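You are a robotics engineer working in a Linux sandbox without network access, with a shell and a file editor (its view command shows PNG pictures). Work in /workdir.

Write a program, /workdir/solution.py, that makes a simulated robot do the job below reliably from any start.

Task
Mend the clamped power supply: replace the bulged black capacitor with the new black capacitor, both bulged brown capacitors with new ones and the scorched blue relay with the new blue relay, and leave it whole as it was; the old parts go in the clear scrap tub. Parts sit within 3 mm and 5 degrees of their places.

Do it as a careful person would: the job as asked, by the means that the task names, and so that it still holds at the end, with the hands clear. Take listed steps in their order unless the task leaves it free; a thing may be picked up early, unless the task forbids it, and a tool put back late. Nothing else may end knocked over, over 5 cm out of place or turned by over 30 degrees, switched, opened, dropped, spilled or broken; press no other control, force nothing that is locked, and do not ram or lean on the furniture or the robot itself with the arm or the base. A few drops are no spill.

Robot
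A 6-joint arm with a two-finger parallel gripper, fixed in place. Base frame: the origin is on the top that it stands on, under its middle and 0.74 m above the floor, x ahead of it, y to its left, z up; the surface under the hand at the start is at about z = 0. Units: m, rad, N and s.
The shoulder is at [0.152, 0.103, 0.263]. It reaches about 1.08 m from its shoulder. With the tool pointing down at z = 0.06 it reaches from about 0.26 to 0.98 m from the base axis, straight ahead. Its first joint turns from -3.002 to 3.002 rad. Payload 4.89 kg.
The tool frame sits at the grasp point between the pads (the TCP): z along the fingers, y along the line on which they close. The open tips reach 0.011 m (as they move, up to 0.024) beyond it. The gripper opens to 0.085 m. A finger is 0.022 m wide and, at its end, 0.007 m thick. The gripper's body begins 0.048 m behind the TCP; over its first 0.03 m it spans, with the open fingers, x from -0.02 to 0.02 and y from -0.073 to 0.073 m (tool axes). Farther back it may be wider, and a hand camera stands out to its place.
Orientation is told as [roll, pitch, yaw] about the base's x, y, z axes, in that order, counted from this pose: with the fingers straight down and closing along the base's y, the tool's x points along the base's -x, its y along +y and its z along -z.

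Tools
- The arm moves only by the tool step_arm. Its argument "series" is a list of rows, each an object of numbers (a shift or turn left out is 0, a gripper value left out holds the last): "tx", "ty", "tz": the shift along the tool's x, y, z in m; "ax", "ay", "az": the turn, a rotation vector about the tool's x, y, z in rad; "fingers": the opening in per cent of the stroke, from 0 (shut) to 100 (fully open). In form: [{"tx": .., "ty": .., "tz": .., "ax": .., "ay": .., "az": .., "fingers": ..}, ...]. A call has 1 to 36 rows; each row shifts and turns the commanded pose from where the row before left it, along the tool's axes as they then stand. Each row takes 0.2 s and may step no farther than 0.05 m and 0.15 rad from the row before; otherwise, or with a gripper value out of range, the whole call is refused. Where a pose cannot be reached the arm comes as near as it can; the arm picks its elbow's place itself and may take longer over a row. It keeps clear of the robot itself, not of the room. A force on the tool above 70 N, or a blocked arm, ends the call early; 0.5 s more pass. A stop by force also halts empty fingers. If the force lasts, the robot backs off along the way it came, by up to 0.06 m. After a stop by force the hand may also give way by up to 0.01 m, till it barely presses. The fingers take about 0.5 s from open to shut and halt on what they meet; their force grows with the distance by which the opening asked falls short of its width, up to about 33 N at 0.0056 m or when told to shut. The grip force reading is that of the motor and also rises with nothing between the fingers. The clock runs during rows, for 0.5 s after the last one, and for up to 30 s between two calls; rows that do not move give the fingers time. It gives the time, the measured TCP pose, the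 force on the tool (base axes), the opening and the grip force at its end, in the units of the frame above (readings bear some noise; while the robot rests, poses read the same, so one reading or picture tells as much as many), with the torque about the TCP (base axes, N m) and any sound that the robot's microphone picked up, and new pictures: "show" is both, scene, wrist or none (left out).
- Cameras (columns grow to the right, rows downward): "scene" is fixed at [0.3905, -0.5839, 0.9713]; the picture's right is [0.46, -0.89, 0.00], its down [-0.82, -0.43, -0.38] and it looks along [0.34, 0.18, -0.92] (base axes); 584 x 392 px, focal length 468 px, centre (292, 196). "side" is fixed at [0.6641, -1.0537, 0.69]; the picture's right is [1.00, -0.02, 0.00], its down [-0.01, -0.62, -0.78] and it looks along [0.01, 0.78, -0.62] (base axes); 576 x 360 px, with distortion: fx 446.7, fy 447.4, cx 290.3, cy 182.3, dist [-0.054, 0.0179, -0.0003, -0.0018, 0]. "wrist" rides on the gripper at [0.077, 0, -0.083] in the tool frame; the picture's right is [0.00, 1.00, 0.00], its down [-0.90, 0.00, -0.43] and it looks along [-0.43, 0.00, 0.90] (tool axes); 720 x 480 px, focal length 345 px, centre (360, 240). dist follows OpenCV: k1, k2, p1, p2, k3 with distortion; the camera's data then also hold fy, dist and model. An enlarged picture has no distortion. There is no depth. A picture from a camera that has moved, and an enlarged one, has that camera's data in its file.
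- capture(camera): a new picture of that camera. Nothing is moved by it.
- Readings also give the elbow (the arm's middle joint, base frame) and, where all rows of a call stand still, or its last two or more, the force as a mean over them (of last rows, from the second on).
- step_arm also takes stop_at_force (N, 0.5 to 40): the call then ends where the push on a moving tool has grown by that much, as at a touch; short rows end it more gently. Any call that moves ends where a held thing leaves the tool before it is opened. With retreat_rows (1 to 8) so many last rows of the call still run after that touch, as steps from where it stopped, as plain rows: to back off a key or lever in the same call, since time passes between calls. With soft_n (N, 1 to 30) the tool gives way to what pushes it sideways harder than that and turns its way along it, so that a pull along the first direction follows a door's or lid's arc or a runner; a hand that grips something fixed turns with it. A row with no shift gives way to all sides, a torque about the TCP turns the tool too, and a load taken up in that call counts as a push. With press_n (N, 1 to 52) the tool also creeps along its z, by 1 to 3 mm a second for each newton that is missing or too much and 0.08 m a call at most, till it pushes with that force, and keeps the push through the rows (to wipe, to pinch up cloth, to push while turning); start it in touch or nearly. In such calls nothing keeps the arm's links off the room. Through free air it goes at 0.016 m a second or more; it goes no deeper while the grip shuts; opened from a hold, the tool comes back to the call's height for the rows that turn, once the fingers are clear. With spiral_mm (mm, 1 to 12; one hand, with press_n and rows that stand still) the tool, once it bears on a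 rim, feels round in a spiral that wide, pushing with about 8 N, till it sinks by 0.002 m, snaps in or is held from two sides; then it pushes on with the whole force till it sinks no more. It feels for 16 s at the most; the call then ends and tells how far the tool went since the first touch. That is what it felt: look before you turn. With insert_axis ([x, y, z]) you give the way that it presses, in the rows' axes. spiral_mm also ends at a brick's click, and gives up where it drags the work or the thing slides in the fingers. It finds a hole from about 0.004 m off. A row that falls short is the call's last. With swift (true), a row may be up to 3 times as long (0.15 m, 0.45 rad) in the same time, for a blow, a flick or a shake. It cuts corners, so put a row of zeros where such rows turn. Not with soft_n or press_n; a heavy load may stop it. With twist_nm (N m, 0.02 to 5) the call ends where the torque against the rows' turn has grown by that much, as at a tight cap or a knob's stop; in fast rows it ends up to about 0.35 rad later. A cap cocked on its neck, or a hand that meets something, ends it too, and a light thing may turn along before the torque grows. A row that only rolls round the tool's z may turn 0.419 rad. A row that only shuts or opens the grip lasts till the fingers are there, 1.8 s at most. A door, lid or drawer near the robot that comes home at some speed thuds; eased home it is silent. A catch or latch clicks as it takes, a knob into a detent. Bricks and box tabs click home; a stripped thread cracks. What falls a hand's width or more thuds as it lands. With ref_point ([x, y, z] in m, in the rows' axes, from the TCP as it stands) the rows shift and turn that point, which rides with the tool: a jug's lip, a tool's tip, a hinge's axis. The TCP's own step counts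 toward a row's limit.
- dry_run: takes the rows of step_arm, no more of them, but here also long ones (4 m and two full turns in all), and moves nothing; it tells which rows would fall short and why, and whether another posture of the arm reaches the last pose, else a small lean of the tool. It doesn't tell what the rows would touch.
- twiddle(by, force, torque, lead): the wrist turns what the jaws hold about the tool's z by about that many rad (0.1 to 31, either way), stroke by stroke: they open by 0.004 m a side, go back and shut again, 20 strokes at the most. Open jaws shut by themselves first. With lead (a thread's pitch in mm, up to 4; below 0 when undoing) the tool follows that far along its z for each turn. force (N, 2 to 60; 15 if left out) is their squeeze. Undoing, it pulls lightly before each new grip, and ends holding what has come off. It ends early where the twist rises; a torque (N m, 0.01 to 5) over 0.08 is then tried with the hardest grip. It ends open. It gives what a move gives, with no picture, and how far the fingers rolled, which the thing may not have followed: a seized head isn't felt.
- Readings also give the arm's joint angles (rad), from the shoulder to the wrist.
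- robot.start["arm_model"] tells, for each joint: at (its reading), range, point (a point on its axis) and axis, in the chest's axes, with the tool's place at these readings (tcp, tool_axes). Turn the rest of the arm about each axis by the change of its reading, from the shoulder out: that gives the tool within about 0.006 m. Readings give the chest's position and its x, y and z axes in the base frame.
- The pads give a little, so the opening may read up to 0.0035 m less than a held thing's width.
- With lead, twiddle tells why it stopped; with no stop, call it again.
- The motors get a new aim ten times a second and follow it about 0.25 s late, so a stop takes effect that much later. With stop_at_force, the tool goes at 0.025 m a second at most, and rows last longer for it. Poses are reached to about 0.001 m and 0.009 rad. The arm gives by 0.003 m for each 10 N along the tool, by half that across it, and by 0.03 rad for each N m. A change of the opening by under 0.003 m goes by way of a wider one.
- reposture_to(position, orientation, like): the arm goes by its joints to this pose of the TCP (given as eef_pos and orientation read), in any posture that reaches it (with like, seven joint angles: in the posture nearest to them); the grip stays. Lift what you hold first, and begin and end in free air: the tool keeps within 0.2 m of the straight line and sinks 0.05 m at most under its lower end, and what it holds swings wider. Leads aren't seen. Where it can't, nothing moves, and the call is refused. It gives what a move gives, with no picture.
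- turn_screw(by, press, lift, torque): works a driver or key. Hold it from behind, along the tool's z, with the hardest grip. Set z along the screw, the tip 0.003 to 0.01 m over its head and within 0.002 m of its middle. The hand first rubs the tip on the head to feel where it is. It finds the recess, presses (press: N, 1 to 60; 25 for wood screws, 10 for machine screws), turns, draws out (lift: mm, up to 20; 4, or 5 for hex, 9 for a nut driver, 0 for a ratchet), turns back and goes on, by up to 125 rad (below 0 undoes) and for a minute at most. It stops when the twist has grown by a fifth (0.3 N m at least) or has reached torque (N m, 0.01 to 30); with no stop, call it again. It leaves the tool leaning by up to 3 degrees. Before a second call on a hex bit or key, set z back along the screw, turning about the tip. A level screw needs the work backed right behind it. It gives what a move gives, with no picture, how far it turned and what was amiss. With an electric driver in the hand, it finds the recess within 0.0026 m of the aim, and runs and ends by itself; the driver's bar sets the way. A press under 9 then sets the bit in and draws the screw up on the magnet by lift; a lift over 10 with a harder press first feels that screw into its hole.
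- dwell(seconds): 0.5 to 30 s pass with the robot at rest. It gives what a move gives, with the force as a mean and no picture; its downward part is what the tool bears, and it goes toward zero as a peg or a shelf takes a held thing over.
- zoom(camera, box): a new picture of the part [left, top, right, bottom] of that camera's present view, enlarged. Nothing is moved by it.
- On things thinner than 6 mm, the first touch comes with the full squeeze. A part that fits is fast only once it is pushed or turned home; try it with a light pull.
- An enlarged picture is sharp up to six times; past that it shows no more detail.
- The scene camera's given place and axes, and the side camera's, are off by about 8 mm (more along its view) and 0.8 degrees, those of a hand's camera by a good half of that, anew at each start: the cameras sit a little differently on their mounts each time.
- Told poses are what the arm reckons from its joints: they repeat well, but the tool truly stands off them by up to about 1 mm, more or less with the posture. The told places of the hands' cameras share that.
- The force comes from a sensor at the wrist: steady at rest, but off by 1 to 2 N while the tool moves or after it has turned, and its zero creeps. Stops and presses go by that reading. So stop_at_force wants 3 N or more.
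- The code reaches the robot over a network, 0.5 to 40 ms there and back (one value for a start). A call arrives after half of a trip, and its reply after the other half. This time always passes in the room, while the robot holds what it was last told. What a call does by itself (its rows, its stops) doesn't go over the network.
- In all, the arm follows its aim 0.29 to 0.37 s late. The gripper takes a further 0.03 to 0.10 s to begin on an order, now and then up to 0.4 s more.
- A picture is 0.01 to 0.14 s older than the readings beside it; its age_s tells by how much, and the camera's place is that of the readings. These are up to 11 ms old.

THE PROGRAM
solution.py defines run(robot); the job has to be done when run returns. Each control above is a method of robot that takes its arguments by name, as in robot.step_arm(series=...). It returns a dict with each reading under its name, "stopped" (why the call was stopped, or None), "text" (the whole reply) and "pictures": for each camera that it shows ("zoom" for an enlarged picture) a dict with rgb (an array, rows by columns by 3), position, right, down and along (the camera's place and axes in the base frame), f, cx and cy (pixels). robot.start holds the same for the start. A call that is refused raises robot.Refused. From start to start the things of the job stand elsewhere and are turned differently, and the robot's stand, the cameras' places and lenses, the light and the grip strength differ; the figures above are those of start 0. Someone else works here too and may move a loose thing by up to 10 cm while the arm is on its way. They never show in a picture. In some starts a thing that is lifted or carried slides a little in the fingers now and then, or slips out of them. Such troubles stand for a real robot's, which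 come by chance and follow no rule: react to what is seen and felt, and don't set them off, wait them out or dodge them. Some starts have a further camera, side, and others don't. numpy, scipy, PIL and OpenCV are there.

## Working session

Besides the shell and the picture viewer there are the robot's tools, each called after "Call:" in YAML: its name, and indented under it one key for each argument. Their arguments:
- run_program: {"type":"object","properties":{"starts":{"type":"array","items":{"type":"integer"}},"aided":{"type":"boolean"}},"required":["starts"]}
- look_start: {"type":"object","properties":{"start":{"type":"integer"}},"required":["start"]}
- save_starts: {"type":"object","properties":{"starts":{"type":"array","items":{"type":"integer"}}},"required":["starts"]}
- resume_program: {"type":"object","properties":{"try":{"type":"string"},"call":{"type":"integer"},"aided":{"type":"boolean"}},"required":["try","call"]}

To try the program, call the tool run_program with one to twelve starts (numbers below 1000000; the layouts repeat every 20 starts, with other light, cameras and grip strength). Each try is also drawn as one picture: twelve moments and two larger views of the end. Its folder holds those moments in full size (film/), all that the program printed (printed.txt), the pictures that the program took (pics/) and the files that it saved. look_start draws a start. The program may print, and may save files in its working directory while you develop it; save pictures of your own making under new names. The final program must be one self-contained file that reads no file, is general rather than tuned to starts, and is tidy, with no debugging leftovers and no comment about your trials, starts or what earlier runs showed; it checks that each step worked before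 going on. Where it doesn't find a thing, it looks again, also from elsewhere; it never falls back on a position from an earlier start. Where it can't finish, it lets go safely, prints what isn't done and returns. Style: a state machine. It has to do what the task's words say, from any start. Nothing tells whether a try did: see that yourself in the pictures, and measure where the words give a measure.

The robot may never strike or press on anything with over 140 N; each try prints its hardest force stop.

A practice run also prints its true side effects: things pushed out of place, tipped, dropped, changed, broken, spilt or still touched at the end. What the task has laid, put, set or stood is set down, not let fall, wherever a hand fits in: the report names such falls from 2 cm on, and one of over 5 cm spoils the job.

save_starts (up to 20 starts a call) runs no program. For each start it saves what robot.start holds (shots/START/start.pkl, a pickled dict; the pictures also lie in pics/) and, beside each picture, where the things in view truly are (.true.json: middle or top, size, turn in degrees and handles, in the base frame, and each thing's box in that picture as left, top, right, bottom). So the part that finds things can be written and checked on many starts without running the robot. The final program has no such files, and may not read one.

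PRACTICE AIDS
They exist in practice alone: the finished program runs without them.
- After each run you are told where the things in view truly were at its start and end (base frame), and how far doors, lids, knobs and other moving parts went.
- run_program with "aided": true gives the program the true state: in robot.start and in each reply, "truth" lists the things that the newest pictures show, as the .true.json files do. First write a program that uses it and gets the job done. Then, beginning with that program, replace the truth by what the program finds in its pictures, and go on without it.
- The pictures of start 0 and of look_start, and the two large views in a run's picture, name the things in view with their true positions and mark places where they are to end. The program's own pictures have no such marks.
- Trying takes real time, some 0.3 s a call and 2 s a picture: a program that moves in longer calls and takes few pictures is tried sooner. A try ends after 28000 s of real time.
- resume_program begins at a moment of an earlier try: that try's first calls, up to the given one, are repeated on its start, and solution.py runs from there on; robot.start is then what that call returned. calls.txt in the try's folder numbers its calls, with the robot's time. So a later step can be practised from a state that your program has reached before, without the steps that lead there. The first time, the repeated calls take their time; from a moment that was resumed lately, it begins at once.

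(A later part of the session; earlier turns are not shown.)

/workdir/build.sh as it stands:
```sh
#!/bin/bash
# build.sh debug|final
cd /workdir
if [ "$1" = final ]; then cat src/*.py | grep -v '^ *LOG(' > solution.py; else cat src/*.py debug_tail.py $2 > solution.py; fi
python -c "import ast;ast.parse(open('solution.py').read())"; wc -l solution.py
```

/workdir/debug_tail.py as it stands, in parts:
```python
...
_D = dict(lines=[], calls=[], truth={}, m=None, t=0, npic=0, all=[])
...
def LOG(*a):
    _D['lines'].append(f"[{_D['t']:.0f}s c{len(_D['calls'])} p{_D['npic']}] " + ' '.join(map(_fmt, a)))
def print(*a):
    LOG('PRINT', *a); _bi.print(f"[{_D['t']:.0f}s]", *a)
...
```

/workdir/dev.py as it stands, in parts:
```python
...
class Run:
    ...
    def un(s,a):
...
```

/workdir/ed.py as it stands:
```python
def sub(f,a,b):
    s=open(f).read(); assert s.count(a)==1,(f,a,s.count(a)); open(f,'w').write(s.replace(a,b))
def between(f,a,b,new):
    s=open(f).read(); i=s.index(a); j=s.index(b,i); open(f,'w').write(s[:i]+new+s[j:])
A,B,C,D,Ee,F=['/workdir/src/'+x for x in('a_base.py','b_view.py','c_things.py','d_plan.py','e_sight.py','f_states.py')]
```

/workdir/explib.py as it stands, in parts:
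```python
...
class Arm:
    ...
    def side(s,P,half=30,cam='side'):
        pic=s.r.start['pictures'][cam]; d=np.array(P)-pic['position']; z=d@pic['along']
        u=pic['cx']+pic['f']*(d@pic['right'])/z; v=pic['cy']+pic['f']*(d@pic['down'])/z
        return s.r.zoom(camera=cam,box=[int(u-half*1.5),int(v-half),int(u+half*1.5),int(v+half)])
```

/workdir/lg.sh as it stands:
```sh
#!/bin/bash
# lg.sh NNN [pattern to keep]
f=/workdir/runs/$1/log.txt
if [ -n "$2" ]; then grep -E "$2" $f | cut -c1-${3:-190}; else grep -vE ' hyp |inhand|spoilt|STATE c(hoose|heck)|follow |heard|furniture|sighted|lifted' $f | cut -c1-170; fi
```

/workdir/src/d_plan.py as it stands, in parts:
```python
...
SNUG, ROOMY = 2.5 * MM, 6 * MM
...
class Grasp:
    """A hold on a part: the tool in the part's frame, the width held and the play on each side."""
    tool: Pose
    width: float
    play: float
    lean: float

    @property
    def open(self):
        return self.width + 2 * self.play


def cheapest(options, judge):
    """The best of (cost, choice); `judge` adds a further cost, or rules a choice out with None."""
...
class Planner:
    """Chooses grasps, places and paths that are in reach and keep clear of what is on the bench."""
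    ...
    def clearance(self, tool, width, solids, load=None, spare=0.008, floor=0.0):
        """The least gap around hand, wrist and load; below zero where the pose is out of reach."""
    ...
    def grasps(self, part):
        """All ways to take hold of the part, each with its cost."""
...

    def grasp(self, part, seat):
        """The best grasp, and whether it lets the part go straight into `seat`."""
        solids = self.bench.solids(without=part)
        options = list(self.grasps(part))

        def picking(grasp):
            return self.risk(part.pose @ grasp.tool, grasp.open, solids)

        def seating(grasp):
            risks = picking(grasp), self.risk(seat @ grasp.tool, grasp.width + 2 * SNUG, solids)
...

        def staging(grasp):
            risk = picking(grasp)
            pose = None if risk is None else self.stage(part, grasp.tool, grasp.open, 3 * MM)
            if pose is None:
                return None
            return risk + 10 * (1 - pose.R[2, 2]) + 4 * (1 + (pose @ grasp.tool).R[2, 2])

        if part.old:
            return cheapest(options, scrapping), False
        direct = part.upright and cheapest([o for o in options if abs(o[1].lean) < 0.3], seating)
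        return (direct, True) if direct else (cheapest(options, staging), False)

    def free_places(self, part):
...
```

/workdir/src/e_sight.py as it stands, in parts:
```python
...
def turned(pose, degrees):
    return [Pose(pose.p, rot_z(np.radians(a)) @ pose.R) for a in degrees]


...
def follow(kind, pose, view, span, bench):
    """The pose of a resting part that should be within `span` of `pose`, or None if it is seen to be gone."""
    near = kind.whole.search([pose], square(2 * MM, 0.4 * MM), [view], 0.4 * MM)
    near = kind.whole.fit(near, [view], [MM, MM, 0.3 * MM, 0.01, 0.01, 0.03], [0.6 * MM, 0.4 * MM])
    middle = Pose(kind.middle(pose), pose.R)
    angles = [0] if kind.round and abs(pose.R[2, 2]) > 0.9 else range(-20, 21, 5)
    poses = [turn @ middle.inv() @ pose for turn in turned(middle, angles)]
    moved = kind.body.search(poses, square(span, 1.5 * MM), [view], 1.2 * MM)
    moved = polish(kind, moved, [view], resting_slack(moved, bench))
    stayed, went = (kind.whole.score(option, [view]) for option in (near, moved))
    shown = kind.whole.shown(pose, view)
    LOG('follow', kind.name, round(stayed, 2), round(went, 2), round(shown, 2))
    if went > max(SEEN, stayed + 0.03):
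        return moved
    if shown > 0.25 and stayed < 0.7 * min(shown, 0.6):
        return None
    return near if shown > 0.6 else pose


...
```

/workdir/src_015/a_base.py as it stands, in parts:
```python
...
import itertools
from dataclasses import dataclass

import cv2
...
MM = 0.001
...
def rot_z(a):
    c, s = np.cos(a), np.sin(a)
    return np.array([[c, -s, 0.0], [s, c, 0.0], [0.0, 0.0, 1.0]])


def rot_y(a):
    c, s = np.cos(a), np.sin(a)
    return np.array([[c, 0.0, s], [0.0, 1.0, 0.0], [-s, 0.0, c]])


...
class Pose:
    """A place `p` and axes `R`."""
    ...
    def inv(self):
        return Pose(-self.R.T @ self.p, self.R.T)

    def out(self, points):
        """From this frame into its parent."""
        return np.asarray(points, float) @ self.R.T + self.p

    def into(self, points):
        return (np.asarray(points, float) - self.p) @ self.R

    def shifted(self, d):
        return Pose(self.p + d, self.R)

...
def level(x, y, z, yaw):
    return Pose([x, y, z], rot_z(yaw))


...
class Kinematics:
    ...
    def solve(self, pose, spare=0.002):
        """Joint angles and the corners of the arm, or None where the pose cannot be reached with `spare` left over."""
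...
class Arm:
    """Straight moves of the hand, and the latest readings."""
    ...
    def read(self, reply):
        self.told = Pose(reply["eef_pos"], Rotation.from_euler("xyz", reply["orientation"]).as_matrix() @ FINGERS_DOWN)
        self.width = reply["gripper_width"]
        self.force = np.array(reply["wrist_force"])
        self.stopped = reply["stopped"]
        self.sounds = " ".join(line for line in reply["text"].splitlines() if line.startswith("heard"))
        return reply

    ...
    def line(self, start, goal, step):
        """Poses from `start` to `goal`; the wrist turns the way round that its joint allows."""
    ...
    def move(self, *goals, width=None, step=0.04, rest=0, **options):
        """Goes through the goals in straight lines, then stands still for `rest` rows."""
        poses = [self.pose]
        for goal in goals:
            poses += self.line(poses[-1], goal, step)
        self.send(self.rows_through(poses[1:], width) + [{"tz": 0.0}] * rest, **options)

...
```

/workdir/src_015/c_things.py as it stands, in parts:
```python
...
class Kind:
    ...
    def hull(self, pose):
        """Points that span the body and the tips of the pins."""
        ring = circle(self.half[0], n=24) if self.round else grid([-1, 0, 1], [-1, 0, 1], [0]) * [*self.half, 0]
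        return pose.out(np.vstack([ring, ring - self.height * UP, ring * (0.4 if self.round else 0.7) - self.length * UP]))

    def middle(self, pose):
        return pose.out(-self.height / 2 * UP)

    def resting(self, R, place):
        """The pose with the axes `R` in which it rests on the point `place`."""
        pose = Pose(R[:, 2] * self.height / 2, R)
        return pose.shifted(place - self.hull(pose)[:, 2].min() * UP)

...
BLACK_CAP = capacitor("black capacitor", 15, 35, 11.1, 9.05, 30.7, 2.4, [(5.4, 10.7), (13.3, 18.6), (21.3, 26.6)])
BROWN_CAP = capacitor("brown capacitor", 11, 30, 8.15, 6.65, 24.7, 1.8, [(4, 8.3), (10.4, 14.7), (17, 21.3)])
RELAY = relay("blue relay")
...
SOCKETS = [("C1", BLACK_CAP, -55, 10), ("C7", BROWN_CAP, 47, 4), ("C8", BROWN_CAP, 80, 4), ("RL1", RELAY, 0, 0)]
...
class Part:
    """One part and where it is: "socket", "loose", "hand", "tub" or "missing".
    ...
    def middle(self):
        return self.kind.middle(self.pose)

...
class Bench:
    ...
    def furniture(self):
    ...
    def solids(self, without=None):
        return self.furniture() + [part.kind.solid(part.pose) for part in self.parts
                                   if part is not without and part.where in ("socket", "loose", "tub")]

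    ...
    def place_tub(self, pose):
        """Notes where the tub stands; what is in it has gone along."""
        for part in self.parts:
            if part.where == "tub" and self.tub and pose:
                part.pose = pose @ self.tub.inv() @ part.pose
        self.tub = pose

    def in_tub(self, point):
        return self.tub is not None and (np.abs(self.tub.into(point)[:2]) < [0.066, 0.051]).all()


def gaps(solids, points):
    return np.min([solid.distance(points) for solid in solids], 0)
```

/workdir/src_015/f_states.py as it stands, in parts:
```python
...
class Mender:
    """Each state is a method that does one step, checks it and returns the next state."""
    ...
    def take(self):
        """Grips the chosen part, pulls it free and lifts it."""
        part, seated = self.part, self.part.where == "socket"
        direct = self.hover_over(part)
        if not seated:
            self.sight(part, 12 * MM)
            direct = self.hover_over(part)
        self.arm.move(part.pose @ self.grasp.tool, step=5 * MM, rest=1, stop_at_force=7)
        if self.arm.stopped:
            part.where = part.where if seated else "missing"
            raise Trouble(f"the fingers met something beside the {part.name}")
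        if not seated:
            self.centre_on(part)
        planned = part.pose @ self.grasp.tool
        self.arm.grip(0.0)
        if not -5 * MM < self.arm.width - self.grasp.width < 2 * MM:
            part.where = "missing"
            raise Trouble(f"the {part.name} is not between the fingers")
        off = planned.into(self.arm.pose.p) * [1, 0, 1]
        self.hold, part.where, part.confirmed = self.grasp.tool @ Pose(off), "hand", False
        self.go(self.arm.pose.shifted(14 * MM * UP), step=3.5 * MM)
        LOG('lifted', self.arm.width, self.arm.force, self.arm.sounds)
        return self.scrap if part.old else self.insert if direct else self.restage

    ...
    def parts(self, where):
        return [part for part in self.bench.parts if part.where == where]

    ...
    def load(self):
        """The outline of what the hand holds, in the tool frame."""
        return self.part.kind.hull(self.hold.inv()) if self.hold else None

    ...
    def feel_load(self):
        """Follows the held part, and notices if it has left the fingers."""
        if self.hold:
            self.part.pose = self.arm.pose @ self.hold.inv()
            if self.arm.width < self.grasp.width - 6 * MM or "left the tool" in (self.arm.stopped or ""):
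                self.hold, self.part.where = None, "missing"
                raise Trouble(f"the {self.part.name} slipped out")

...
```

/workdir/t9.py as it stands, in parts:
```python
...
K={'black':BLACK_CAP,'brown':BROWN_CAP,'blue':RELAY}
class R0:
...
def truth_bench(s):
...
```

```bash
cd /workdir && cat > t34.py <<'EOF'
import t33
from t33 import *
def setup(i):
    rng=np.random.default_rng(i); s=int(rng.integers(20))
    B=truth_bench(s); B.parts=B.parts[:4]
    arm=Arm(R0(pickle.load(open(f'shots/{s}/start.pkl','rb')))); P=Planner(arm,B)
    k=[BLACK_CAP,BROWN_CAP,BROWN_CAP,RELAY][int(rng.integers(4))]; lying=rng.random()<0.5
    F=B.furniture()
    while True:
        R=rot_z(rng.uniform(0,7))
        if lying: R=R@rot_y(np.pi/2)@rot_z(rng.integers(4)*np.pi/2)
        pose=k.resting(R,B.station.out([rng.uniform(-.16,.42),rng.uniform(-.12,.22),0]))
        if B.in_tub(k.middle(pose)): continue
        h=k.hull(pose); h=np.vstack([h,(h+np.roll(h,len(h)//3,0))/2])
        g=gaps(F,h).min()
        if 0.0005<g<0.015: break
    part=Part(k,False,'loose',pose); B.parts.append(part)
    n,_,x,y=[q for q in SOCKETS if q[1] is k][0]; seat=B.seat(k,x,y)
    B.parts=[p for p in B.parts if p is part or np.linalg.norm(p.pose.p-seat.p)>0.001]
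    return B,P,part,seat,g
def case(i):
    B,P,part,seat,g=setup(i); solids=B.solids(part); out=[]
    k=part.kind
    for sk in (0,15,-15,30,-30):
        m=Pose(part.middle); q=Part(k,False,'loose',m@Pose(R=rot_z(np.radians(sk)))@m.inv()@part.pose)
        best=(-9,)
        for c,gr in P.grasps(q):
            if gr.play!=SNUG: continue
            t=q.pose@gr.tool; y=t.into(k.hull(part.pose))[:,1]
            w=2*np.abs(y).max()+2*SNUG
            best=max(best,(round(P.clearance(t,w,solids)*1e3,1),round(np.degrees(gr.lean)),round(gr.width*1e3)))
        out.append(tuple(float(b) for b in best))
    return i,k.name,part.upright,np.round(B.station.into(part.middle)[:2]*1e3),round(g*1e3,1),out
if __name__=='__main__':
    with Pool(2) as p:
        for r in p.map(case,[28,31,41,62,85,93,100,107,115,128,137,145,147,153,164,166,178,197,202,206,208,216,224]): print(*r)
EOF
time python t34.py
```

```text
28 blue relay True [348. 203.] 12.5 [(-3.9, -35.0, 30.0), (-3.6, -35.0, 30.0), (-0.5, 25.0, 30.0), (-4.8, 45.0, 30.0), (6.2, 25.0, 30.0)]
31 blue relay False [345. 186.] 10.9 [(-3.3, 45.0, 16.0), (-3.6, -35.0, 29.0), (-3.6, 35.0, 16.0), (-2.1, 25.0, 29.0), (-3.6, 25.0, 16.0)]
41 blue relay True [334. 140.] 1.0 [(-3.9, 25.0, 30.0), (-3.9, 35.0, 30.0), (-3.3, -55.0, 16.0), (-3.9, 45.0, 30.0), (-3.8, 45.0, 16.0)]
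62 brown capacitor True [322.  97.] 6.7 [(-1.4, 15.0, 22.0), (-1.4, 15.0, 22.0), (-1.4, 15.0, 22.0), (-1.4, 15.0, 22.0), (-1.4, 15.0, 22.0)]
85 black capacitor False [351. 150.] 5.6 [(-3.0, 0.0, 41.0), (5.1, 0.0, 41.0), (-3.2, 0.0, 30.0), (11.6, 0.0, 41.0), (1.1, 0.0, 30.0)]
93 blue relay True [348. 149.] 8.4 [(0.0, 0.0, 16.0), (-3.1, 15.0, 16.0), (2.9, 0.0, 16.0), (2.6, 15.0, 30.0), (9.2, 0.0, 16.0)]
100 blue relay True [340. 152.] 2.7 [(-3.4, 25.0, 16.0), (-3.4, 25.0, 16.0), (-3.8, 35.0, 30.0), (-3.8, 35.0, 16.0), (-3.7, 35.0, 30.0)]
107 brown capacitor False [354. 180.] 13.4 [(-0.7, 0.0, 22.0), (2.4, 0.0, 22.0), (-1.7, 0.0, 36.0), (9.9, 0.0, 22.0), (6.8, 0.0, 36.0)]
115 brown capacitor True [230.  93.] 1.6 [(-2.1, 0.0, 22.0), (-2.1, 0.0, 22.0), (-2.1, 0.0, 22.0), (-2.1, 0.0, 22.0), (-2.1, 0.0, 22.0)]
128 brown capacitor False [-126.   77.] 2.5 [(-3.1, 15.0, 36.0), (-2.5, 0.0, 36.0), (-2.5, -25.0, 36.0), (-5.4, 15.0, 36.0), (-6.4, 15.0, 36.0)]
137 blue relay False [333. 215.] 2.0 [(-3.5, 0.0, 29.0), (-3.3, 45.0, 16.0), (-2.5, 0.0, 16.0), (-2.9, 25.0, 29.0), (0.9, 0.0, 16.0)]
145 brown capacitor False [351. 112.] 15.0 [(-3.0, 25.0, 22.0), (-3.6, 35.0, 22.0), (-2.8, 25.0, 22.0), (2.6, 25.0, 36.0), (0.3, 25.0, 22.0)]
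147 blue relay True [159. 144.] 4.3 [(-3.4, 15.0, 30.0), (-3.5, 15.0, 16.0), (3.1, 0.0, 30.0), (-3.5, 0.0, 16.0), (5.9, 0.0, 30.0)]
153 blue relay True [353. 173.] 14.0 [(-3.4, -35.0, 16.0), (-3.7, 35.0, 16.0), (-3.0, 25.0, 16.0), (-3.5, 35.0, 16.0), (4.6, 25.0, 16.0)]
164 black capacitor False [348. 203.] 3.6 [(-3.1, 15.0, 41.0), (-3.6, 25.0, 30.0), (0.1, 15.0, 41.0), (-3.0, 15.0, 30.0), (7.5, 15.0, 41.0)]
166 brown capacitor False [288.  78.] 0.6 [(-0.1, 0.0, 36.0), (-2.3, -35.0, 36.0), (-4.4, 25.0, 36.0), (-4.0, 35.0, 36.0), (-4.0, 25.0, 22.0)]
178 blue relay False [-88. -43.] 1.5 [(-2.5, -55.0, 29.0), (-4.8, 25.0, 16.0), (3.4, 45.0, 29.0), (-0.6, 25.0, 16.0), (2.8, -55.0, 29.0)]
197 blue relay True [342. 168.] 2.7 [(-3.8, 25.0, 16.0), (-3.4, 25.0, 30.0), (-2.5, 0.0, 16.0), (-3.4, 15.0, 30.0), (3.1, 0.0, 16.0)]
202 brown capacitor False [162. 114.] 2.7 [(-0.4, 35.0, 36.0), (3.8, 15.0, 36.0), (-0.6, 25.0, 22.0), (6.8, 0.0, 36.0), (5.6, -25.0, 22.0)]
206 blue relay False [339.  93.] 12.3 [(-3.4, 15.0, 30.0), (-3.9, 35.0, 30.0), (-3.2, 25.0, 30.0), (-2.5, 35.0, 29.0), (1.6, 15.0, 30.0)]
208 blue relay True [158. 195.] 5.1 [(-3.0, 15.0, 30.0), (-0.0, 0.0, 16.0), (-2.2, 15.0, 30.0), (5.6, 0.0, 16.0), (4.0, 15.0, 30.0)]
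216 blue relay True [231.  88.] 1.1 [(-3.3, -55.0, 30.0), (-3.3, 15.0, 16.0), (-3.1, 15.0, 30.0), (-2.4, 15.0, 16.0), (-1.2, 0.0, 30.0)]
224 brown capacitor False [316.  88.] 1.5 [(-1.6, 25.0, 22.0), (-3.1, 25.0, 22.0), (0.9, 25.0, 22.0), (-1.4, -45.0, 36.0), (3.9, 0.0, 22.0)]
real	0m10.907s
user	0m19.194s
sys	0m0.126s
```

```bash
cd /workdir && python - <<'EOF'
from ed import *
sub(A,"from dataclasses import dataclass\n","from dataclasses import dataclass, replace\n")
sub(C,"""    def resting(self, R, place):""","""    def swung(self, pose, degrees):
        \"\"\"The pose turned by each of the angles about the upright through the part's middle.\"\"\"
        middle = self.middle(pose)
        return [level(*middle, angle) @ pose.shifted(-middle) for angle in np.radians(degrees)]

    def resting(self, R, place):""")
sub(Ee,"""    middle = Pose(kind.middle(pose), pose.R)
    angles = [0] if kind.round and abs(pose.R[2, 2]) > 0.9 else range(-20, 21, 5)
    poses = [turn @ middle.inv() @ pose for turn in turned(middle, angles)]
""","""    poses = kind.swung(pose, [0] if kind.round and abs(pose.R[2, 2]) > 0.9 else range(-20, 21, 5))
""")
sub(D,'''    """A hold on a part: the tool in the part's frame, the width held and the play on each side."""
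    tool: Pose
    width: float
    play: float
    lean: float
''','''    """A hold on a part: the tool in the part's frame, the width held and the play on each side.

    The fingers close further by up to `give` where they turn the part into line.
    """
    tool: Pose
    width: float
    play: float
    lean: float
    give: float = 0.0
''')
sub(D,'''    def grasp(self, part, seat):
''','''    def skew_grasps(self, part):
        """Ways to take hold of the part askew, each with its cost."""
        angles = (15, -15, 30, -30)
        for angle, pose in zip(angles, part.kind.swung(part.pose, angles)):
            for cost, grasp in self.grasps(replace(part, pose=pose)):
                tool = part.pose.inv() @ pose @ grasp.tool
                width = 2 * np.abs(tool.into(part.kind.hull(Pose()))[:, 1]).max()
                yield cost + 2 + abs(angle) / 15, replace(grasp, tool=tool, width=width, give=width - grasp.width)

    def grasp(self, part, seat):
''')
sub(D,'''        if part.old:
            return cheapest(options, scrapping), False
        direct = part.upright and cheapest([o for o in options if abs(o[1].lean) < 0.3], seating)
        return (direct, True) if direct else (cheapest(options, staging), False)
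''','''        def squeezing(grasp):
            risk = self.risk(part.pose @ grasp.tool, grasp.open, solids, -MM)
            return None if risk is None else 6 * risk

        direct = part.upright and not part.old and cheapest([o for o in options if abs(o[1].lean) < 0.3], seating)
        if direct:
            return direct, True
        usual = cheapest(options, scrapping if part.old else staging)
        return usual or cheapest(options + list(self.skew_grasps(part)), squeezing), False
''')
sub(F,'''        self.arm.move(part.pose @ self.grasp.tool, step=5 * MM, rest=1, stop_at_force=7)
        if self.arm.stopped:
''','''        tool = part.pose @ self.grasp.tool
        self.arm.move(tool, step=5 * MM, rest=1, stop_at_force=7)
        if self.arm.stopped and np.linalg.norm(self.arm.pose.p - tool.p) > 2.5 * MM:
''')
sub(F,"if not -5 * MM < self.arm.width - self.grasp.width < 2 * MM:","if not -5 * MM - self.grasp.give < self.arm.width - self.grasp.width < 2 * MM:")
sub(F,"""            if self.arm.width < self.grasp.width - 6 * MM or "left the tool" in (self.arm.stopped or ""):""",
"""            empty = self.arm.width < self.grasp.width - self.grasp.give - 6 * MM
            if empty or "left the tool" in (self.arm.stopped or ""):""")
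EOF
time python t33.py 240; python t17.py 015_start170 012_start10 | grep chosen
```

```text
black capacitor False 23 0
black capacitor True 22 0
brown capacitor False 67 1
brown capacitor True 53 1
blue relay False 44 3
blue relay True 31 1
31 10 blue relay True [345. 186.] [0.46 0.89 0.  ] 10.9 False -3.3
41 13 blue relay False [334. 140.] [0. 0. 1.] 1.0 False -3.8
100 15 blue relay False [340. 152.] [0. 0. 1.] 2.7 False -3.4
115 12 brown capacitor False [230.  93.] [0. 0. 1.] 1.6 False -2.1
128 14 brown capacitor True [-126.   77.] [0.14 0.99 0.  ] 2.5 False -2.0
216 19 blue relay False [231.  88.] [0. 0. 1.] 1.1 False -3.3
  chosen (np.float64(0.02885818861488925), 0.0025, 35, array([  3., -19.,   4.]), np.float64(4.5))
  chosen (np.float64(0.022), 0.0025, 35, array([ -2., -19.,   4.]), np.float64(0.7))
real	3m6.736s
user	5m26.884s
sys	0m0.577s
```

```bash
cd /workdir && diff -r src_015 src | grep -c '^[<>]' && cat > hook.py <<'EOF'

# test hooks: force the skew grasp for the first grasp of each lying part / relay, and a wrong belief of the tub's place
_seen = set()
_grasp = Planner.grasp
def _forced(self, part, seat):
    m = _D['m']
    if not part.old and part.where == 'loose' and id(part) not in _seen and (not part.upright or not part.kind.round):
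        solids = self.bench.solids(without=part)
        g = cheapest([o for o in self.skew_grasps(part) if o[1].give > 0.009] or list(self.skew_grasps(part)),
                     lambda g: self.risk(part.pose @ g.tool, g.open, solids))
        if g:
            LOG('FORCED skew', round(g.width * 1e3), round(g.give * 1e3))
            return g, False
    return _grasp(self, part, seat)
Planner.grasp = _forced
_restage = Mender.restage
def restage(self):
    _seen.add(id(self.part))
    return _restage(self)
Mender.restage = restage
_scrap = Mender.scrap
_n = [0]
def scrap(self):
    _n[0] += 1
    if _n[0] in (1, 3):
        d = [[-0.03, -0.08, 0], None, [0.05, -0.04, 0]][_n[0] - 1]
        self.bench.place_tub(self.bench.tub @ level(*d, 0.2))
        LOG('FORCED tub belief off', d)
    return _scrap(self)
Mender.scrap = scrap
EOF
./build.sh debug hook.py
```

```text
62
1822 solution.py
```

Call:
run_program:
  starts: [210,218,226,234]
  aided: true

```text
start 210: the program ran to its end; ended at 615 s after 328 calls; force stops 0; side effects: none; picture: runs/016_start210/film.png
truly, at the start (base frame, m): new black capacitor middle [0.712, -0.576, 0.021], turned -33.0 degrees; new brown capacitor middle [0.905, -0.581, 0.018], turned 28.0 degrees; new brown capacitor middle [0.698, -0.248, 0.011], turned 16.0 degrees; new blue relay middle [0.617, -0.515, 0.015], turned 146.0 degrees; bulged black capacitor middle [0.56, -0.274, 0.045], turned -45.0 degrees; bulged brown capacitor middle [0.628, -0.351, 0.042], turned -45.0 degrees; bulged brown capacitor middle [0.651, -0.374, 0.042], turned -45.0 degrees; scorched blue relay middle [0.592, -0.32, 0.04], turned -45.0 degrees; tub top [0.884, -0.382, 0.004], turned -45.0 degrees; white spacer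 middle [0.413, -0.158, 0.02], turned -45.0 degrees; wing nut middle [0.44, -0.122, 0.023], turned -45.0 degrees; black knob middle [0.472, -0.09, 0.022], turned -45.0 degrees; white spacer middle [0.385, -0.13, 0.02], turned -45.0 degrees; brass thumb nut middle [0.403, -0.085, 0.021], turned -45.0 degrees; orange blade fuse middle [0.494, -0.049, 0.017], turned -45.0 degrees; black knob middle [0.435, -0.053, 0.022], turned -45.0 degrees
truly, at the end (base frame, m): new black capacitor middle [0.56, -0.275, 0.045], turned -45.0 degrees; new brown capacitor middle [0.651, -0.374, 0.042], turned -45.0 degrees; new brown capacitor middle [0.628, -0.351, 0.042], turned -45.0 degrees; new blue relay middle [0.592, -0.32, 0.04], turned -45.0 degrees; bulged black capacitor middle [0.917, -0.41, 0.025], turned -75.0 degrees; bulged brown capacitor middle [0.891, -0.385, 0.022], turned -60.0 degrees; bulged brown capacitor middle [0.866, -0.367, 0.022], turned -60.0 degrees; scorched blue relay middle [0.874, -0.409, 0.019], turned 45.0 degrees; tub top [0.884, -0.382, 0.004], turned -45.0 degrees; new parts block middle [0.781, -0.484, 0.007], turned -45.0 degrees; wing nut middle [0.44, -0.122, 0.023], turned -45.0 degrees; black knob middle [0.472, -0.09, 0.022], turned -45.0 degrees; clear scrap tub middle [0.884, -0.382, 0.023], turned -45.0 degrees; black knob middle [0.435, -0.053, 0.022], turned -45.0 degrees; black heat sink middle [0.535, -0.026, 0.026], turned -45.0 degrees; small parts block middle [0.435, -0.053, 0.01], turned -45.0 degrees
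[202s] take: the new brown capacitor slipped out
[472s] take: the new blue relay is not seen where it was
[615s] The power supply is mended.
robot s 614.8 calls 328 pics 102 cpu 55 real 762

start 218: the program ran to its end; ended at 668 s after 343 calls; force stops 0; side effects: none; picture: runs/016_start218/film.png
truly, at the start (base frame, m): new black capacitor middle [0.447, -0.267, 0.015], turned 145.0 degrees; new brown capacitor middle [0.528, -0.448, 0.018], turned 19.0 degrees; new brown capacitor middle [0.767, -0.507, 0.018], turned 52.0 degrees; new blue relay middle [0.626, -0.5, 0.015], turned -11.0 degrees; bulged black capacitor middle [0.489, -0.203, 0.045], turned -45.0 degrees; bulged brown capacitor middle [0.557, -0.28, 0.042], turned -45.0 degrees; bulged brown capacitor middle [0.581, -0.303, 0.042], turned -45.0 degrees; scorched blue relay middle [0.521, -0.249, 0.04], turned -45.0 degrees; tub top [0.813, -0.311, 0.004], turned -45.0 degrees; black knob middle [0.401, -0.019, 0.022], turned -45.0 degrees; wing nut middle [0.369, -0.051, 0.023], turned -45.0 degrees; white spacer middle [0.342, -0.087, 0.02], turned -45.0 degrees; black heat sink middle [0.465, 0.045, 0.026], turned -45.0 degrees; orange blade fuse middle [0.424, 0.022, 0.017], turned -45.0 degrees; white spacer middle [0.314, -0.06, 0.02], turned -45.0 degrees; black knob middle [0.364, 0.018, 0.022], turned -45.0 degrees
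truly, at the end (base frame, m): new black capacitor middle [0.489, -0.204, 0.045], turned -45.0 degrees; new brown capacitor middle [0.557, -0.28, 0.042], turned -45.0 degrees; new brown capacitor middle [0.581, -0.303, 0.042], turned -45.0 degrees; new blue relay middle [0.521, -0.249, 0.04], turned -45.0 degrees; bulged black capacitor middle [0.848, -0.335, 0.025], turned -45.0 degrees; bulged brown capacitor middle [0.824, -0.309, 0.022], turned -45.0 degrees; bulged brown capacitor middle [0.812, -0.347, 0.022], turned -149.0 degrees; scorched blue relay middle [0.798, -0.284, 0.019], turned -45.0 degrees; tub top [0.813, -0.311, 0.004], turned -45.0 degrees; new parts block middle [0.711, -0.413, 0.007], turned -45.0 degrees; white spacer middle [0.342, -0.087, 0.02], turned -45.0 degrees; wing nut middle [0.369, -0.051, 0.023], turned -45.0 degrees; white spacer middle [0.314, -0.06, 0.02], turned -45.0 degrees; black knob middle [0.401, -0.019, 0.022], turned -45.0 degrees; clear scrap tub middle [0.813, -0.311, 0.023], turned -45.0 degrees; brass thumb nut middle [0.332, -0.014, 0.021], turned -45.0 degrees
[164s] take: the hand fell short
[182s] take: the hand fell short
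[201s] take: the hand fell short
[243s] take: the hand fell short
[262s] take: the hand fell short
[281s] take: the hand fell short
[325s] take: the hand fell short
[344s] take: the hand fell short
[364s] take: the hand fell short
[406s] take: the hand fell short
[668s] The power supply is mended.
robot s 668.2 calls 343 pics 107 cpu 135 real 813

start 226: the program ran to its end; ended at 491 s after 285 calls; force stops 0; side effects: none; picture: runs/016_start226/film.png
truly, at the start (base frame, m): new black capacitor middle [0.683, -0.142, 0.021], turned -155.0 degrees; new brown capacitor middle [0.554, -0.378, 0.018], turned 82.0 degrees; new brown capacitor middle [0.747, -0.462, 0.011], turned 60.0 degrees; new blue relay middle [0.604, -0.502, 0.015], turned -31.0 degrees; bulged black capacitor middle [0.454, -0.168, 0.045], turned -45.0 degrees; bulged brown capacitor middle [0.522, -0.245, 0.042], turned -45.0 degrees; bulged brown capacitor middle [0.545, -0.268, 0.042], turned -45.0 degrees; scorched blue relay middle [0.486, -0.214, 0.04], turned -45.0 degrees; tub top [0.778, -0.276, 0.004], turned -45.0 degrees; new parts block middle [0.682, -0.37, 0.007], turned -38.0 degrees; clear scrap tub middle [0.778, -0.276, 0.023], turned -45.0 degrees
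truly, at the end (base frame, m): new black capacitor middle [0.454, -0.168, 0.045], turned -45.0 degrees; new brown capacitor middle [0.522, -0.245, 0.042], turned -45.0 degrees; new brown capacitor middle [0.545, -0.268, 0.042], turned -45.0 degrees; new blue relay middle [0.486, -0.214, 0.04], turned -45.0 degrees; bulged black capacitor middle [0.814, -0.3, 0.025], turned -45.0 degrees; bulged brown capacitor middle [0.788, -0.275, 0.022], turned -45.0 degrees; bulged brown capacitor middle [0.775, -0.313, 0.022], turned -142.0 degrees; scorched blue relay middle [0.763, -0.248, 0.019], turned -45.0 degrees; tub top [0.778, -0.276, 0.004], turned -45.0 degrees; new parts block middle [0.682, -0.37, 0.007], turned -38.0 degrees; white spacer middle [0.307, -0.052, 0.02], turned -45.0 degrees; wing nut middle [0.334, -0.016, 0.023], turned -45.0 degrees; white spacer middle [0.279, -0.024, 0.02], turned -45.0 degrees; black knob middle [0.366, 0.016, 0.022], turned -45.0 degrees; clear scrap tub middle [0.778, -0.276, 0.023], turned -45.0 degrees; brass thumb nut middle [0.297, 0.021, 0.021], turned -45.0 degrees
[248s] take: the new brown capacitor is not seen where it was
[429s] insert: the new blue relay slipped out
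[491s] The power supply is mended.
robot s 491.2 calls 285 pics 93 cpu 33 real 575

start 234: the program ran to its end; ended at 483 s after 271 calls; force stops 0; side effects: none; picture: runs/016_start234/film.png
truly, at the start (base frame, m): new black capacitor middle [0.727, -0.338, 0.015], turned -50.0 degrees; new brown capacitor middle [0.646, -0.355, 0.018], turned -114.0 degrees; new brown capacitor middle [0.607, -0.498, 0.018], turned -142.0 degrees; new blue relay middle [0.82, -0.496, 0.015], turned 59.0 degrees; bulged black capacitor middle [0.489, -0.203, 0.045], turned -45.0 degrees; bulged brown capacitor middle [0.557, -0.28, 0.042], turned -45.0 degrees; bulged brown capacitor middle [0.581, -0.303, 0.042], turned -45.0 degrees; scorched blue relay middle [0.521, -0.249, 0.04], turned -45.0 degrees; tub top [0.817, -0.308, 0.004], turned -47.0 degrees; black heat sink middle [0.465, 0.045, 0.026], turned -45.0 degrees; blue filter capacitor middle [0.428, 0.081, 0.026], turned -45.0 degrees; blue filter capacitor middle [0.391, 0.118, 0.026], turned -45.0 degrees; orange blade fuse middle [0.424, 0.022, 0.017], turned -45.0 degrees; red tone card middle [0.368, 0.077, 0.025], turned -45.0 degrees; black knob middle [0.401, -0.019, 0.022], turned -45.0 degrees; black knob middle [0.364, 0.018, 0.022], turned -45.0 degrees
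truly, at the end (base frame, m): new black capacitor middle [0.489, -0.203, 0.045], turned -45.0 degrees; new brown capacitor middle [0.557, -0.28, 0.042], turned -45.0 degrees; new brown capacitor middle [0.581, -0.303, 0.042], turned -45.0 degrees; new blue relay middle [0.521, -0.249, 0.04], turned -45.0 degrees; bulged black capacitor middle [0.848, -0.336, 0.025], turned -49.0 degrees; bulged brown capacitor middle [0.828, -0.305, 0.022], turned -49.0 degrees; bulged brown capacitor middle [0.814, -0.342, 0.022], turned 27.0 degrees; scorched blue relay middle [0.805, -0.278, 0.019], turned -49.0 degrees; tub top [0.818, -0.306, 0.004], turned -49.0 degrees; new parts block middle [0.709, -0.414, 0.007], turned -49.0 degrees; black knob middle [0.401, -0.019, 0.022], turned -45.0 degrees; clear scrap tub middle [0.818, -0.306, 0.023], turned -49.0 degrees; brass thumb nut middle [0.332, -0.014, 0.021], turned -45.0 degrees; black knob middle [0.364, 0.018, 0.022], turned -45.0 degrees; black heat sink middle [0.465, 0.045, 0.026], turned -45.0 degrees; small parts block middle [0.364, 0.018, 0.01], turned -45.0 degrees
[157s] take: the new black capacitor is not seen where it was
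[203s] take: the new black capacitor is not seen where it was
[483s] The power supply is mended.
robot s 483.0 calls 271 pics 90 cpu 37 real 580
```

```bash
cd /workdir && ./lg.sh 016_start218 | sed -n '10,45p'; echo ...; ./lg.sh 016_start218 | grep -A14 '^\[40[0-9]s'
```

```text
[85s c51 p25] STATE take old black capacitor
[85s c51 p25] grasp 30 6 0 False [-0.   -0.   -6.62]
[95s c55 p25] STATE scrap old black capacitor
[95s c55 p25] FORCED tub belief off [-0.03, -0.08, 0]
[99s c57 p26] tub 0.04 7.9
[110s c63 p29] tub 0.67 1.3
[116s c65 p29] set down [-0.53 -0.37  0.09] [1.4 0.6 0.7] True
[119s c68 p30] tub 0.68 0.8
[119s c68 p30] FORCED skew 43 13
[119s c68 p30] STATE take new black capacitor
[119s c68 p30] FORCED skew 43 13
[119s c68 p30] grasp 43 6 0 False [ -2.35 -12.16 -17.38]
[124s c70 p31] FORCED skew 43 13
[124s c70 p31] grasp 43 6 0 False [ -2.35 -12.15 -17.39]
[130s c73 p32] centre [ 0.09 -0.01 -0.01]
[134s c75 p32] STATE restage new black capacitor
[137s c77 p33] held [  19.9 -130.    45.7] ax[-0.872, -0.49, -0.013] yaw-149.1 TRUE new  d[-0.3 -0.3  0.1] dyaw91.9 tilt91
[142s c80 p33] set down [-0.66 -0.85  0.05] [-1.  -0.5  0.5] True
[145s c82 p33] STATE take new black capacitor
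[145s c82 p33] grasp 30 6 45 False [ -5.25 -10.33  -5.92]
[153s c84 p34] grasp 30 6 45 False [ -2.22 -11.33  -5.88]
[163s c87 p35] centre [-0.88  0.29  0.01]
[164s c88 p35] PRINT take: the hand fell short
[164s c88 p35] STATE recover new black capacitor
[165s c89 p35] STATE take new black capacitor
[165s c89 p35] grasp 30 6 45 False [ -2.22 -11.33  -5.88]
[172s c91 p36] grasp 30 6 45 False [ -2.23 -11.32  -5.87]
[182s c94 p37] centre [-0.11  0.18  0.02]
[182s c95 p37] PRINT take: the hand fell short
[182s c95 p37] STATE recover new black capacitor
[184s c96 p37] STATE take new black capacitor
[184s c96 p37] grasp 30 6 45 False [ -2.23 -11.33  -5.88]
[191s c98 p38] grasp 30 6 45 False [ -2.23 -11.32  -5.87]
[200s c101 p39] centre [-0.88  0.21  0.02]
[201s c102 p39] PRINT take: the hand fell short
[201s c102 p39] STATE recover new black capacitor
...
[405s c189 p71] centre [-0.11 -0.04  0.03]
[406s c190 p71] PRINT take: the hand fell short
[406s c190 p71] STATE recover new black capacitor
[408s c191 p71] STATE take new black capacitor
[408s c191 p71] grasp 30 6 45 False [ -2.24 -11.33  -5.88]
[414s c193 p72] grasp 30 6 45 False [ -2.24 -11.33  -5.88]
[424s c196 p73] centre [-0.87  0.17  0.02]
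[428s c199 p73] STATE restage new black capacitor
[434s c201 p74] held [  19.9 -129.    51.4] ax[-0.012, -0.057, 0.998] yaw-1.4 TRUE new  d[0.6 0.3 0.7] dyaw-0.4 tilt1
[439s c204 p74] set down [ 0.28 -0.1   0.31] [ 0.2 -0.8 -0.2] True
[442s c206 p74] STATE take new black capacitor
[442s c206 p74] grasp 30 6 0 True [ 0.    0.   -6.62]
[446s c208 p75] grasp 30 6 0 True [ 0.    0.   -6.62]
[451s c211 p76] centre [-0.15  0.1   0.02]
[454s c214 p76] STATE insert new black capacitor
[457s c216 p77] held [-56.1  10.4  92.9] ax[-0.006, 0.016, 1.0] yaw-0.2 TRUE new  d[-0.7 -0.5  1.2] dyaw-0.2 tilt1
[457s c216 p77] socket [-0.41  0.09 -0.  ] 0.96 65.25785498176776
[463s c219 p77] set down [-0.22  0.    0.98] [ 0.4 -0.5  0.6] True
[466s c220 p77] stopped stopped in row 3: it sank and bears again, or is held from two sides; the commanded pose is now the measured one
```

```bash
cd /workdir && ./lg.sh 016_start234 'FORCED|PRINT|found|follow|sighted|grasp |held|tub |set down|centre' 170 | sed -n '1,42p'; echo; ./lg.sh 016_start210 'FORCED|PRINT|found|grasp |held|lifted|set down|stopped|heard' 170 | sed -n '18,40p'
```

```text
[71s c39 p19] found new black capacitor loose [209.1  85.3  14.8] ax[0.084, 0.996, 0.007] yaw-105.0 TRUE new  d[ 0.1 -1.2 -0.4] dyaw-99.9 tilt90
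[79s c43 p21] found new blue relay loose [386.1  36.1  17. ] ax[-0.0, -0.0, 1.0] yaw103.8 TRUE new  d[ 0.2 -1.  -0.6] dyaw-0.1 tilt0
[85s c47 p23] found new brown capacitor loose [163.3  13.6  21. ] ax[0.0, 0.0, 1.0] yaw-68.9 TRUE new  d[ 0.3 -0.8 -0.1] dyaw0.3 tilt0
[90s c51 p25] found new brown capacitor loose [ 236.2 -116.7   21.1] ax[0.0, 0.0, 1.0] yaw-97.3 TRUE new  d[-0.8 -1.6 -0.1] dyaw-0.2 tilt0
[90s c51 p25] grasp 30 6 0 False [ 0.    0.   -6.62]
[101s c55 p25] FORCED tub belief off [-0.03, -0.08, 0]
[104s c57 p26] tub 0.04 7.0
[114s c63 p29] tub 0.57 1.4
[120s c65 p29] set down [ 0.07 -0.37  0.52] [0.1 0.2 0.5] True
[123s c68 p30] tub 0.57 1.0
[123s c68 p30] FORCED skew 43 13
[123s c68 p30] FORCED skew 43 13
[123s c68 p30] grasp 43 6 0 False [  0.76  19.37 -17.36]
[129s c70 p31] follow black capacitor 0.38 0.56 0.5
[129s c70 p31] sighted [208.6  85.4  14.7] ax[0.09, 0.996, 0.012] yaw-97.8 TRUE new  d[-0.2 -0.8 -0.5] dyaw-92.7 tilt90
[129s c70 p31] FORCED skew 43 13
[129s c70 p31] grasp 43 6 0 False [  4.78  18.78 -17.27]
[133s c73 p32] follow black capacitor 0.28 0.37 0.31
[133s c73 p32] sighted [208.6  85.4  14.7] ax[0.09, 0.996, 0.012] yaw-97.8 TRUE new  d[-0.2 -0.8 -0.5] dyaw-92.7 tilt90
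[133s c73 p32] centre [0. 0. 0.]
[146s c79 p33] set down [ 0.12 -0.9   0.32] [ 0.3 -0.3  0.5] True
[149s c81 p33] grasp 30 6 45 False [ 2.85 11.23 -5.92]
[157s c83 p34] follow black capacitor 0.05 0.27 1.0
[157s c83 p34] PRINT take: the new black capacitor is not seen where it was
[193s c104 p44] found new black capacitor loose [  99.5 -130.7   14.5] ax[-1.0, -0.001, 0.012] yaw-2.8 TRUE new  d[-0.5 -1.3 -0.7] dyaw-92.6 tilt90
[193s c104 p44] grasp 30 6 45 False [ 2.71 11.12 -5.78]
[203s c106 p45] follow black capacitor 0.0 0.04 1.0
[203s c106 p45] PRINT take: the new black capacitor is not seen where it was
[238s c127 p55] found new black capacitor loose [ 121.3 -191.8   14.8] ax[-0.864, 0.504, 0.007] yaw149.1 TRUE new  d[-0.5 -0.8 -0.4] dyaw89.3 tilt90
[238s c127 p55] grasp 30 6 45 False [-6.48 -9.5  -5.83]
[244s c129 p56] follow black capacitor 0.91 0.91 1.0
[244s c129 p56] sighted [ 121.3 -191.8   14.8] ax[-0.862, 0.506, 0.006] yaw149.1 TRUE new  d[-0.4 -0.8 -0.3] dyaw89.2 tilt90
[244s c129 p56] grasp 30 6 45 False [-6.48 -9.51 -5.84]
[253s c132 p57] follow black capacitor 0.89 0.9 1.0
[253s c132 p57] sighted [ 120.2 -191.1   14.9] ax[-0.862, 0.507, 0.006] yaw149.0 TRUE new  d[-0.8  0.5 -0.3] dyaw89.2 tilt90
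[253s c132 p57] centre [-0.34  1.3   0.04]
[261s c137 p58] held [ 112.7 -124.8   52.3] ax[0.044, 0.052, 0.998] yaw-1.6 TRUE new  d[ 1.7 -0.4  0.2] dyaw0.6 tilt9
[266s c140 p58] set down [0.22 0.46 0.41] [0.8 0.  0.6] True
[269s c142 p58] grasp 30 6 0 True [ 0.    0.   -6.62]
[274s c144 p59] follow black capacitor 0.95 0.96 1.0
[274s c144 p59] sighted [ 111.5 -127.3   23.4] ax[0.0, 0.0, 1.0] yaw-1.6 TRUE new  d[ 0.3 -1.3 -0.7] dyaw-0.4 tilt0
[274s c144 p59] grasp 30 6 0 True [-0.    0.   -6.62]

[169s c90 p36] grasp 22 6 15 False [-3.28 -0.88 -1.32]
[177s c94 p36] heard ['heard: pop']
[177s c94 p36] lifted 0.0216 [ 0.  -0.4 -0.6] heard: pop
[186s c98 p37] set down [ 0.75 -0.47  0.05] [-0.1  0.   0.5] True
[189s c101 p38] FORCED skew 34 12
[189s c101 p38] FORCED skew 34 12
[189s c101 p38] grasp 34 6 25 False [  5.38 -21.69  -1.19]
[194s c103 p39] FORCED skew 34 12
[194s c103 p39] grasp 34 6 25 False [  5.38 -21.69  -1.19]
[202s c109 p40] stopped stopped in row 4: the held thing left the tool; the commanded pose is now the measured one
[202s c109 p40] PRINT take: the new brown capacitor slipped out
[241s c131 p50] found new brown capacitor loose [ 41.4 138.5  10.5] ax[-0.799, 0.602, 0.009] yaw143.3 TRUE new  d[-0.1  1.  -0.4] dyaw-89.5 tilt90
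[241s c131 p50] FORCED skew 34 12
[241s c131 p50] grasp 34 6 0 False [-10.96   7.23 -14.89]
[249s c133 p51] FORCED skew 34 12
[249s c133 p51] grasp 34 6 0 False [-10.95   7.24 -14.89]
[257s c138 p52] lifted 0.0332 [ 0.1 -0.3 -1. ] 
[260s c140 p53] held [  21.  -130.5   41.4] ax[-0.871, -0.491, -0.001] yaw-150.7 TRUE new  d[-0.9 -0.  -0.5] dyaw-91.5 tilt91
[266s c143 p53] set down [ 0.19 -0.3  -0.34] [ 0.1 -0.5  0.1] True
[268s c145 p53] grasp 22 6 45 False [-13.65   9.     1.35]
[278s c147 p54] grasp 22 6 45 False [-13.65   9.     1.36]
[291s c152 p55] lifted 0.0216 [-0.2  0.2 -0.8] 
[297s c154 p56] held [  20.  -129.8   50.9] ax[-0.002, 0.004, 1.0] yaw-0.3 TRUE new  d[-0.1  0.9  1. ] dyaw-0.2 tilt0
```

```bash
cd /workdir && cat > t35.py <<'EOF'
from t9 import *
R=Run(sys.argv[1]); arm=Arm(R0(R.d['start'])); B=R.un(R.d['bench'])
for c in range(int(sys.argv[2]),int(sys.argv[3])):
    name,k,o=R.calls[c]
    if 'eef_pos' not in o: print(c,name); continue
    arm.read(o); rows=k.get('series',[])
    tot=np.sum([[r.get(a,0) for a in ('tx','ty','tz')] for r in rows],0) if rows else 0
    s=arm.kinematics.solve(arm.pose,0)
    print(c,name,len(rows),np.round(tot*1e3,1),{a:b for a,b in k.items() if a!='series'},np.round(B.station.into(arm.pose.p)*1e3,1),np.round(arm.force,1),o.get('joint angles'),'IK',s and np.round(s[0],2))
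    print('    ',[l[:230] for l in o['text'].split('\n') if not l.split(':')[0] in ('time_s','eef_pos','orientation','wrist_force','ft_torque','gripper_width','grasp_force','joint angles','elbow','chest position','chest axes')][:3])
print(arm.kinematics.range)
EOF
python t35.py 016_start218 82 90
```

```text
82 step_arm 12 [10.4 -3.9 -3.1] {} [   9.5 -136.2   71. ] [-1.6 -0.5  0.2] [-1.349, 0.684, 0.0, 2.492, 3.615, 0.901, -0.923] IK [-1.35  0.68  2.49  3.62  0.9  -0.92]
     ['mean force: [-1.75, -0.38, 0.41]', "joints allow a turn about the tool's z of: [3.84, -2.094]"]
83 zoom
84 step_arm 5 [ 0.4  0.5 -1. ] {} [   8.7 -137.    71.9] [-2.3 -0.6  0.6] [-1.353, 0.679, 0.0, 2.494, 3.611, 0.901, -0.925] IK [-1.35  0.68  2.49  3.61  0.9  -0.93]
     ['mean force: [-2.3, -0.32, 0.43]', "joints allow a turn about the tool's z of: [3.84, -2.094]"]
85 step_arm 11 [32.1  0.8 32.2] {'stop_at_force': 7} [   7.8 -136.5   36.7] [0.  0.7 0.1] [-1.356, 0.822, 0.0, 2.47, 3.732, 0.892, -0.925] IK [-1.36  0.82  2.47  3.73  0.89 -0.93]
     ["out of reach, approached as far as the arm can: row 9 (row 9: the arm would meet the robot's body; short by 0.005 m and 0.0 rad)", "joints allow a turn about the tool's z of: [3.84, -2.094]"]
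86 zoom
87 step_arm 1 [ 7.  -0.7  7.4] {} [   7.8 -136.5   36.7] [ 0.2  0.3 -0.2] [-1.356, 0.822, 0.0, 2.47, 3.732, 0.892, -0.925] IK [-1.36  0.82  2.47  3.73  0.89 -0.93]
     ["out of reach, approached as far as the arm can: row 1 (row 1: the arm would meet the robot's body; short by 0.01 m and 0.0 rad)", "joints allow a turn about the tool's z of: [3.84, -2.094]"]
88 step_arm 4 [-51.9   0.1 -51.3] {} [   8.5 -135.5  109.9] [ 0.5 -0.2 -0.5] [-1.353, 0.538, 0.0, 2.513, 3.492, 0.892, -0.923] IK [-1.35  0.54  2.51  3.5   0.89 -0.92]
     ["joints allow a turn about the tool's z of: [3.84, -2.094]"]
89 step_arm 5 [28.4 -1.2 25.9] {} [   7.3 -137.5   71.6] [ 0.2 -0.4 -0.8] [-1.354, 0.681, 0.0, 2.498, 3.613, 0.899, -0.929] IK [-1.36  0.68  2.5   3.61  0.9  -0.93]
     ['mean force: [0.45, -0.27, -0.66]', "joints allow a turn about the tool's z of: [3.84, -2.094]"]
[[-2.9671  2.9671]
 [-1.6581  1.9548]
 [ 0.0349  2.8623]
 [-1.1519  4.7648]
 [-2.9671  2.9671]
 [-3.0543  3.0543]]
```

```bash
cd /workdir && cat > t36.py <<'EOF'
from t9 import *
R=Run('016_start218'); arm=Arm(R0(R.d['start'])); K=arm.kinematics
arm.read(R.calls[85][2]); q,c=K.solve(arm.pose,0)
print(K.foot,K.upper,K.fore,K.wrist,K.offset,K.hand); print(q); print(c, arm.pose.p, arm.pose.R, R.calls[85][2]['elbow'])
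print(R.d['start']['arm_model'])
import glob
for d in sorted(glob.glob('runs/01[2-6]*')):
    try: D=pickle.load(open(d+'/data.pkl','rb'))
    except Exception: continue
    for i,(n,k,o) in enumerate(D['calls']):
        for l in o['text'].split('\n'):
            if 'out of reach' in l and '016_start218' not in d: print(d,i,l[:200],o['joint angles'])
EOF
python t36.py
```

```text
[ 0.0601 -0.0002  0.2628] 0.42504628702774333 0.3919271608162052 0.10002309000000005 0.13397262000000004 0.24201761000000002
[-1.3568  0.8219  2.4709  3.732   0.8897 -0.9278]
[[ 0.1262 -0.3044  0.5522]
 [ 0.1137 -0.2467  0.1647]
 [ 0.2446 -0.2183  0.1647]
 [ 0.2638 -0.3067  0.2073]] [ 0.4297 -0.3525  0.0371] [[-0.6773  0.2673  0.6855]
 [ 0.1889  0.9636 -0.1891]
 [-0.7111  0.0014 -0.7031]] [0.133, -0.303, 0.5521]
{'at': [-0.62692, -0.06318, 0.0, 1.92876, 1.86576, 1.57097, -0.62588], 'range': [[-2.96706, 2.96706], [-1.65806, 1.95477], [0.0, 0.0], [0.03491, 2.86234], [-1.15192, 4.76475], [-2.96706, 2.96706], [-3.05433, 3.05433]], 'point': [[0.06, 0.0, 0.0], [0.141, 0.1118, 0.0], [0.141, 0.1118, 0.0], [0.0424, 0.0214, 0.4242], [0.3461, -0.1986, 0.3103], [0.4206, -0.0958, 0.3103], [0.5016, -0.1545, 0.2103]], 'axis': [[0.0, 0.0, 1.0], [0.5867, 0.8098, 0.0], [0.0, 0.0, 0.0], [0.5867, 0.8098, 0.0], [-0.5867, -0.8098, 0.0], [-0.8098, 0.5867, -0.0001], [0.0, -0.0003, -1.0]], 'slides': [False, False, False, False, False, False, False], 'tcp': [0.5016, -0.1545, 0.0683], 'tool_axes': [[-1.0, 0.0012, 0.0], [0.0012, 1.0, -0.0003], [0.0, -0.0003, -1.0]]}
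```

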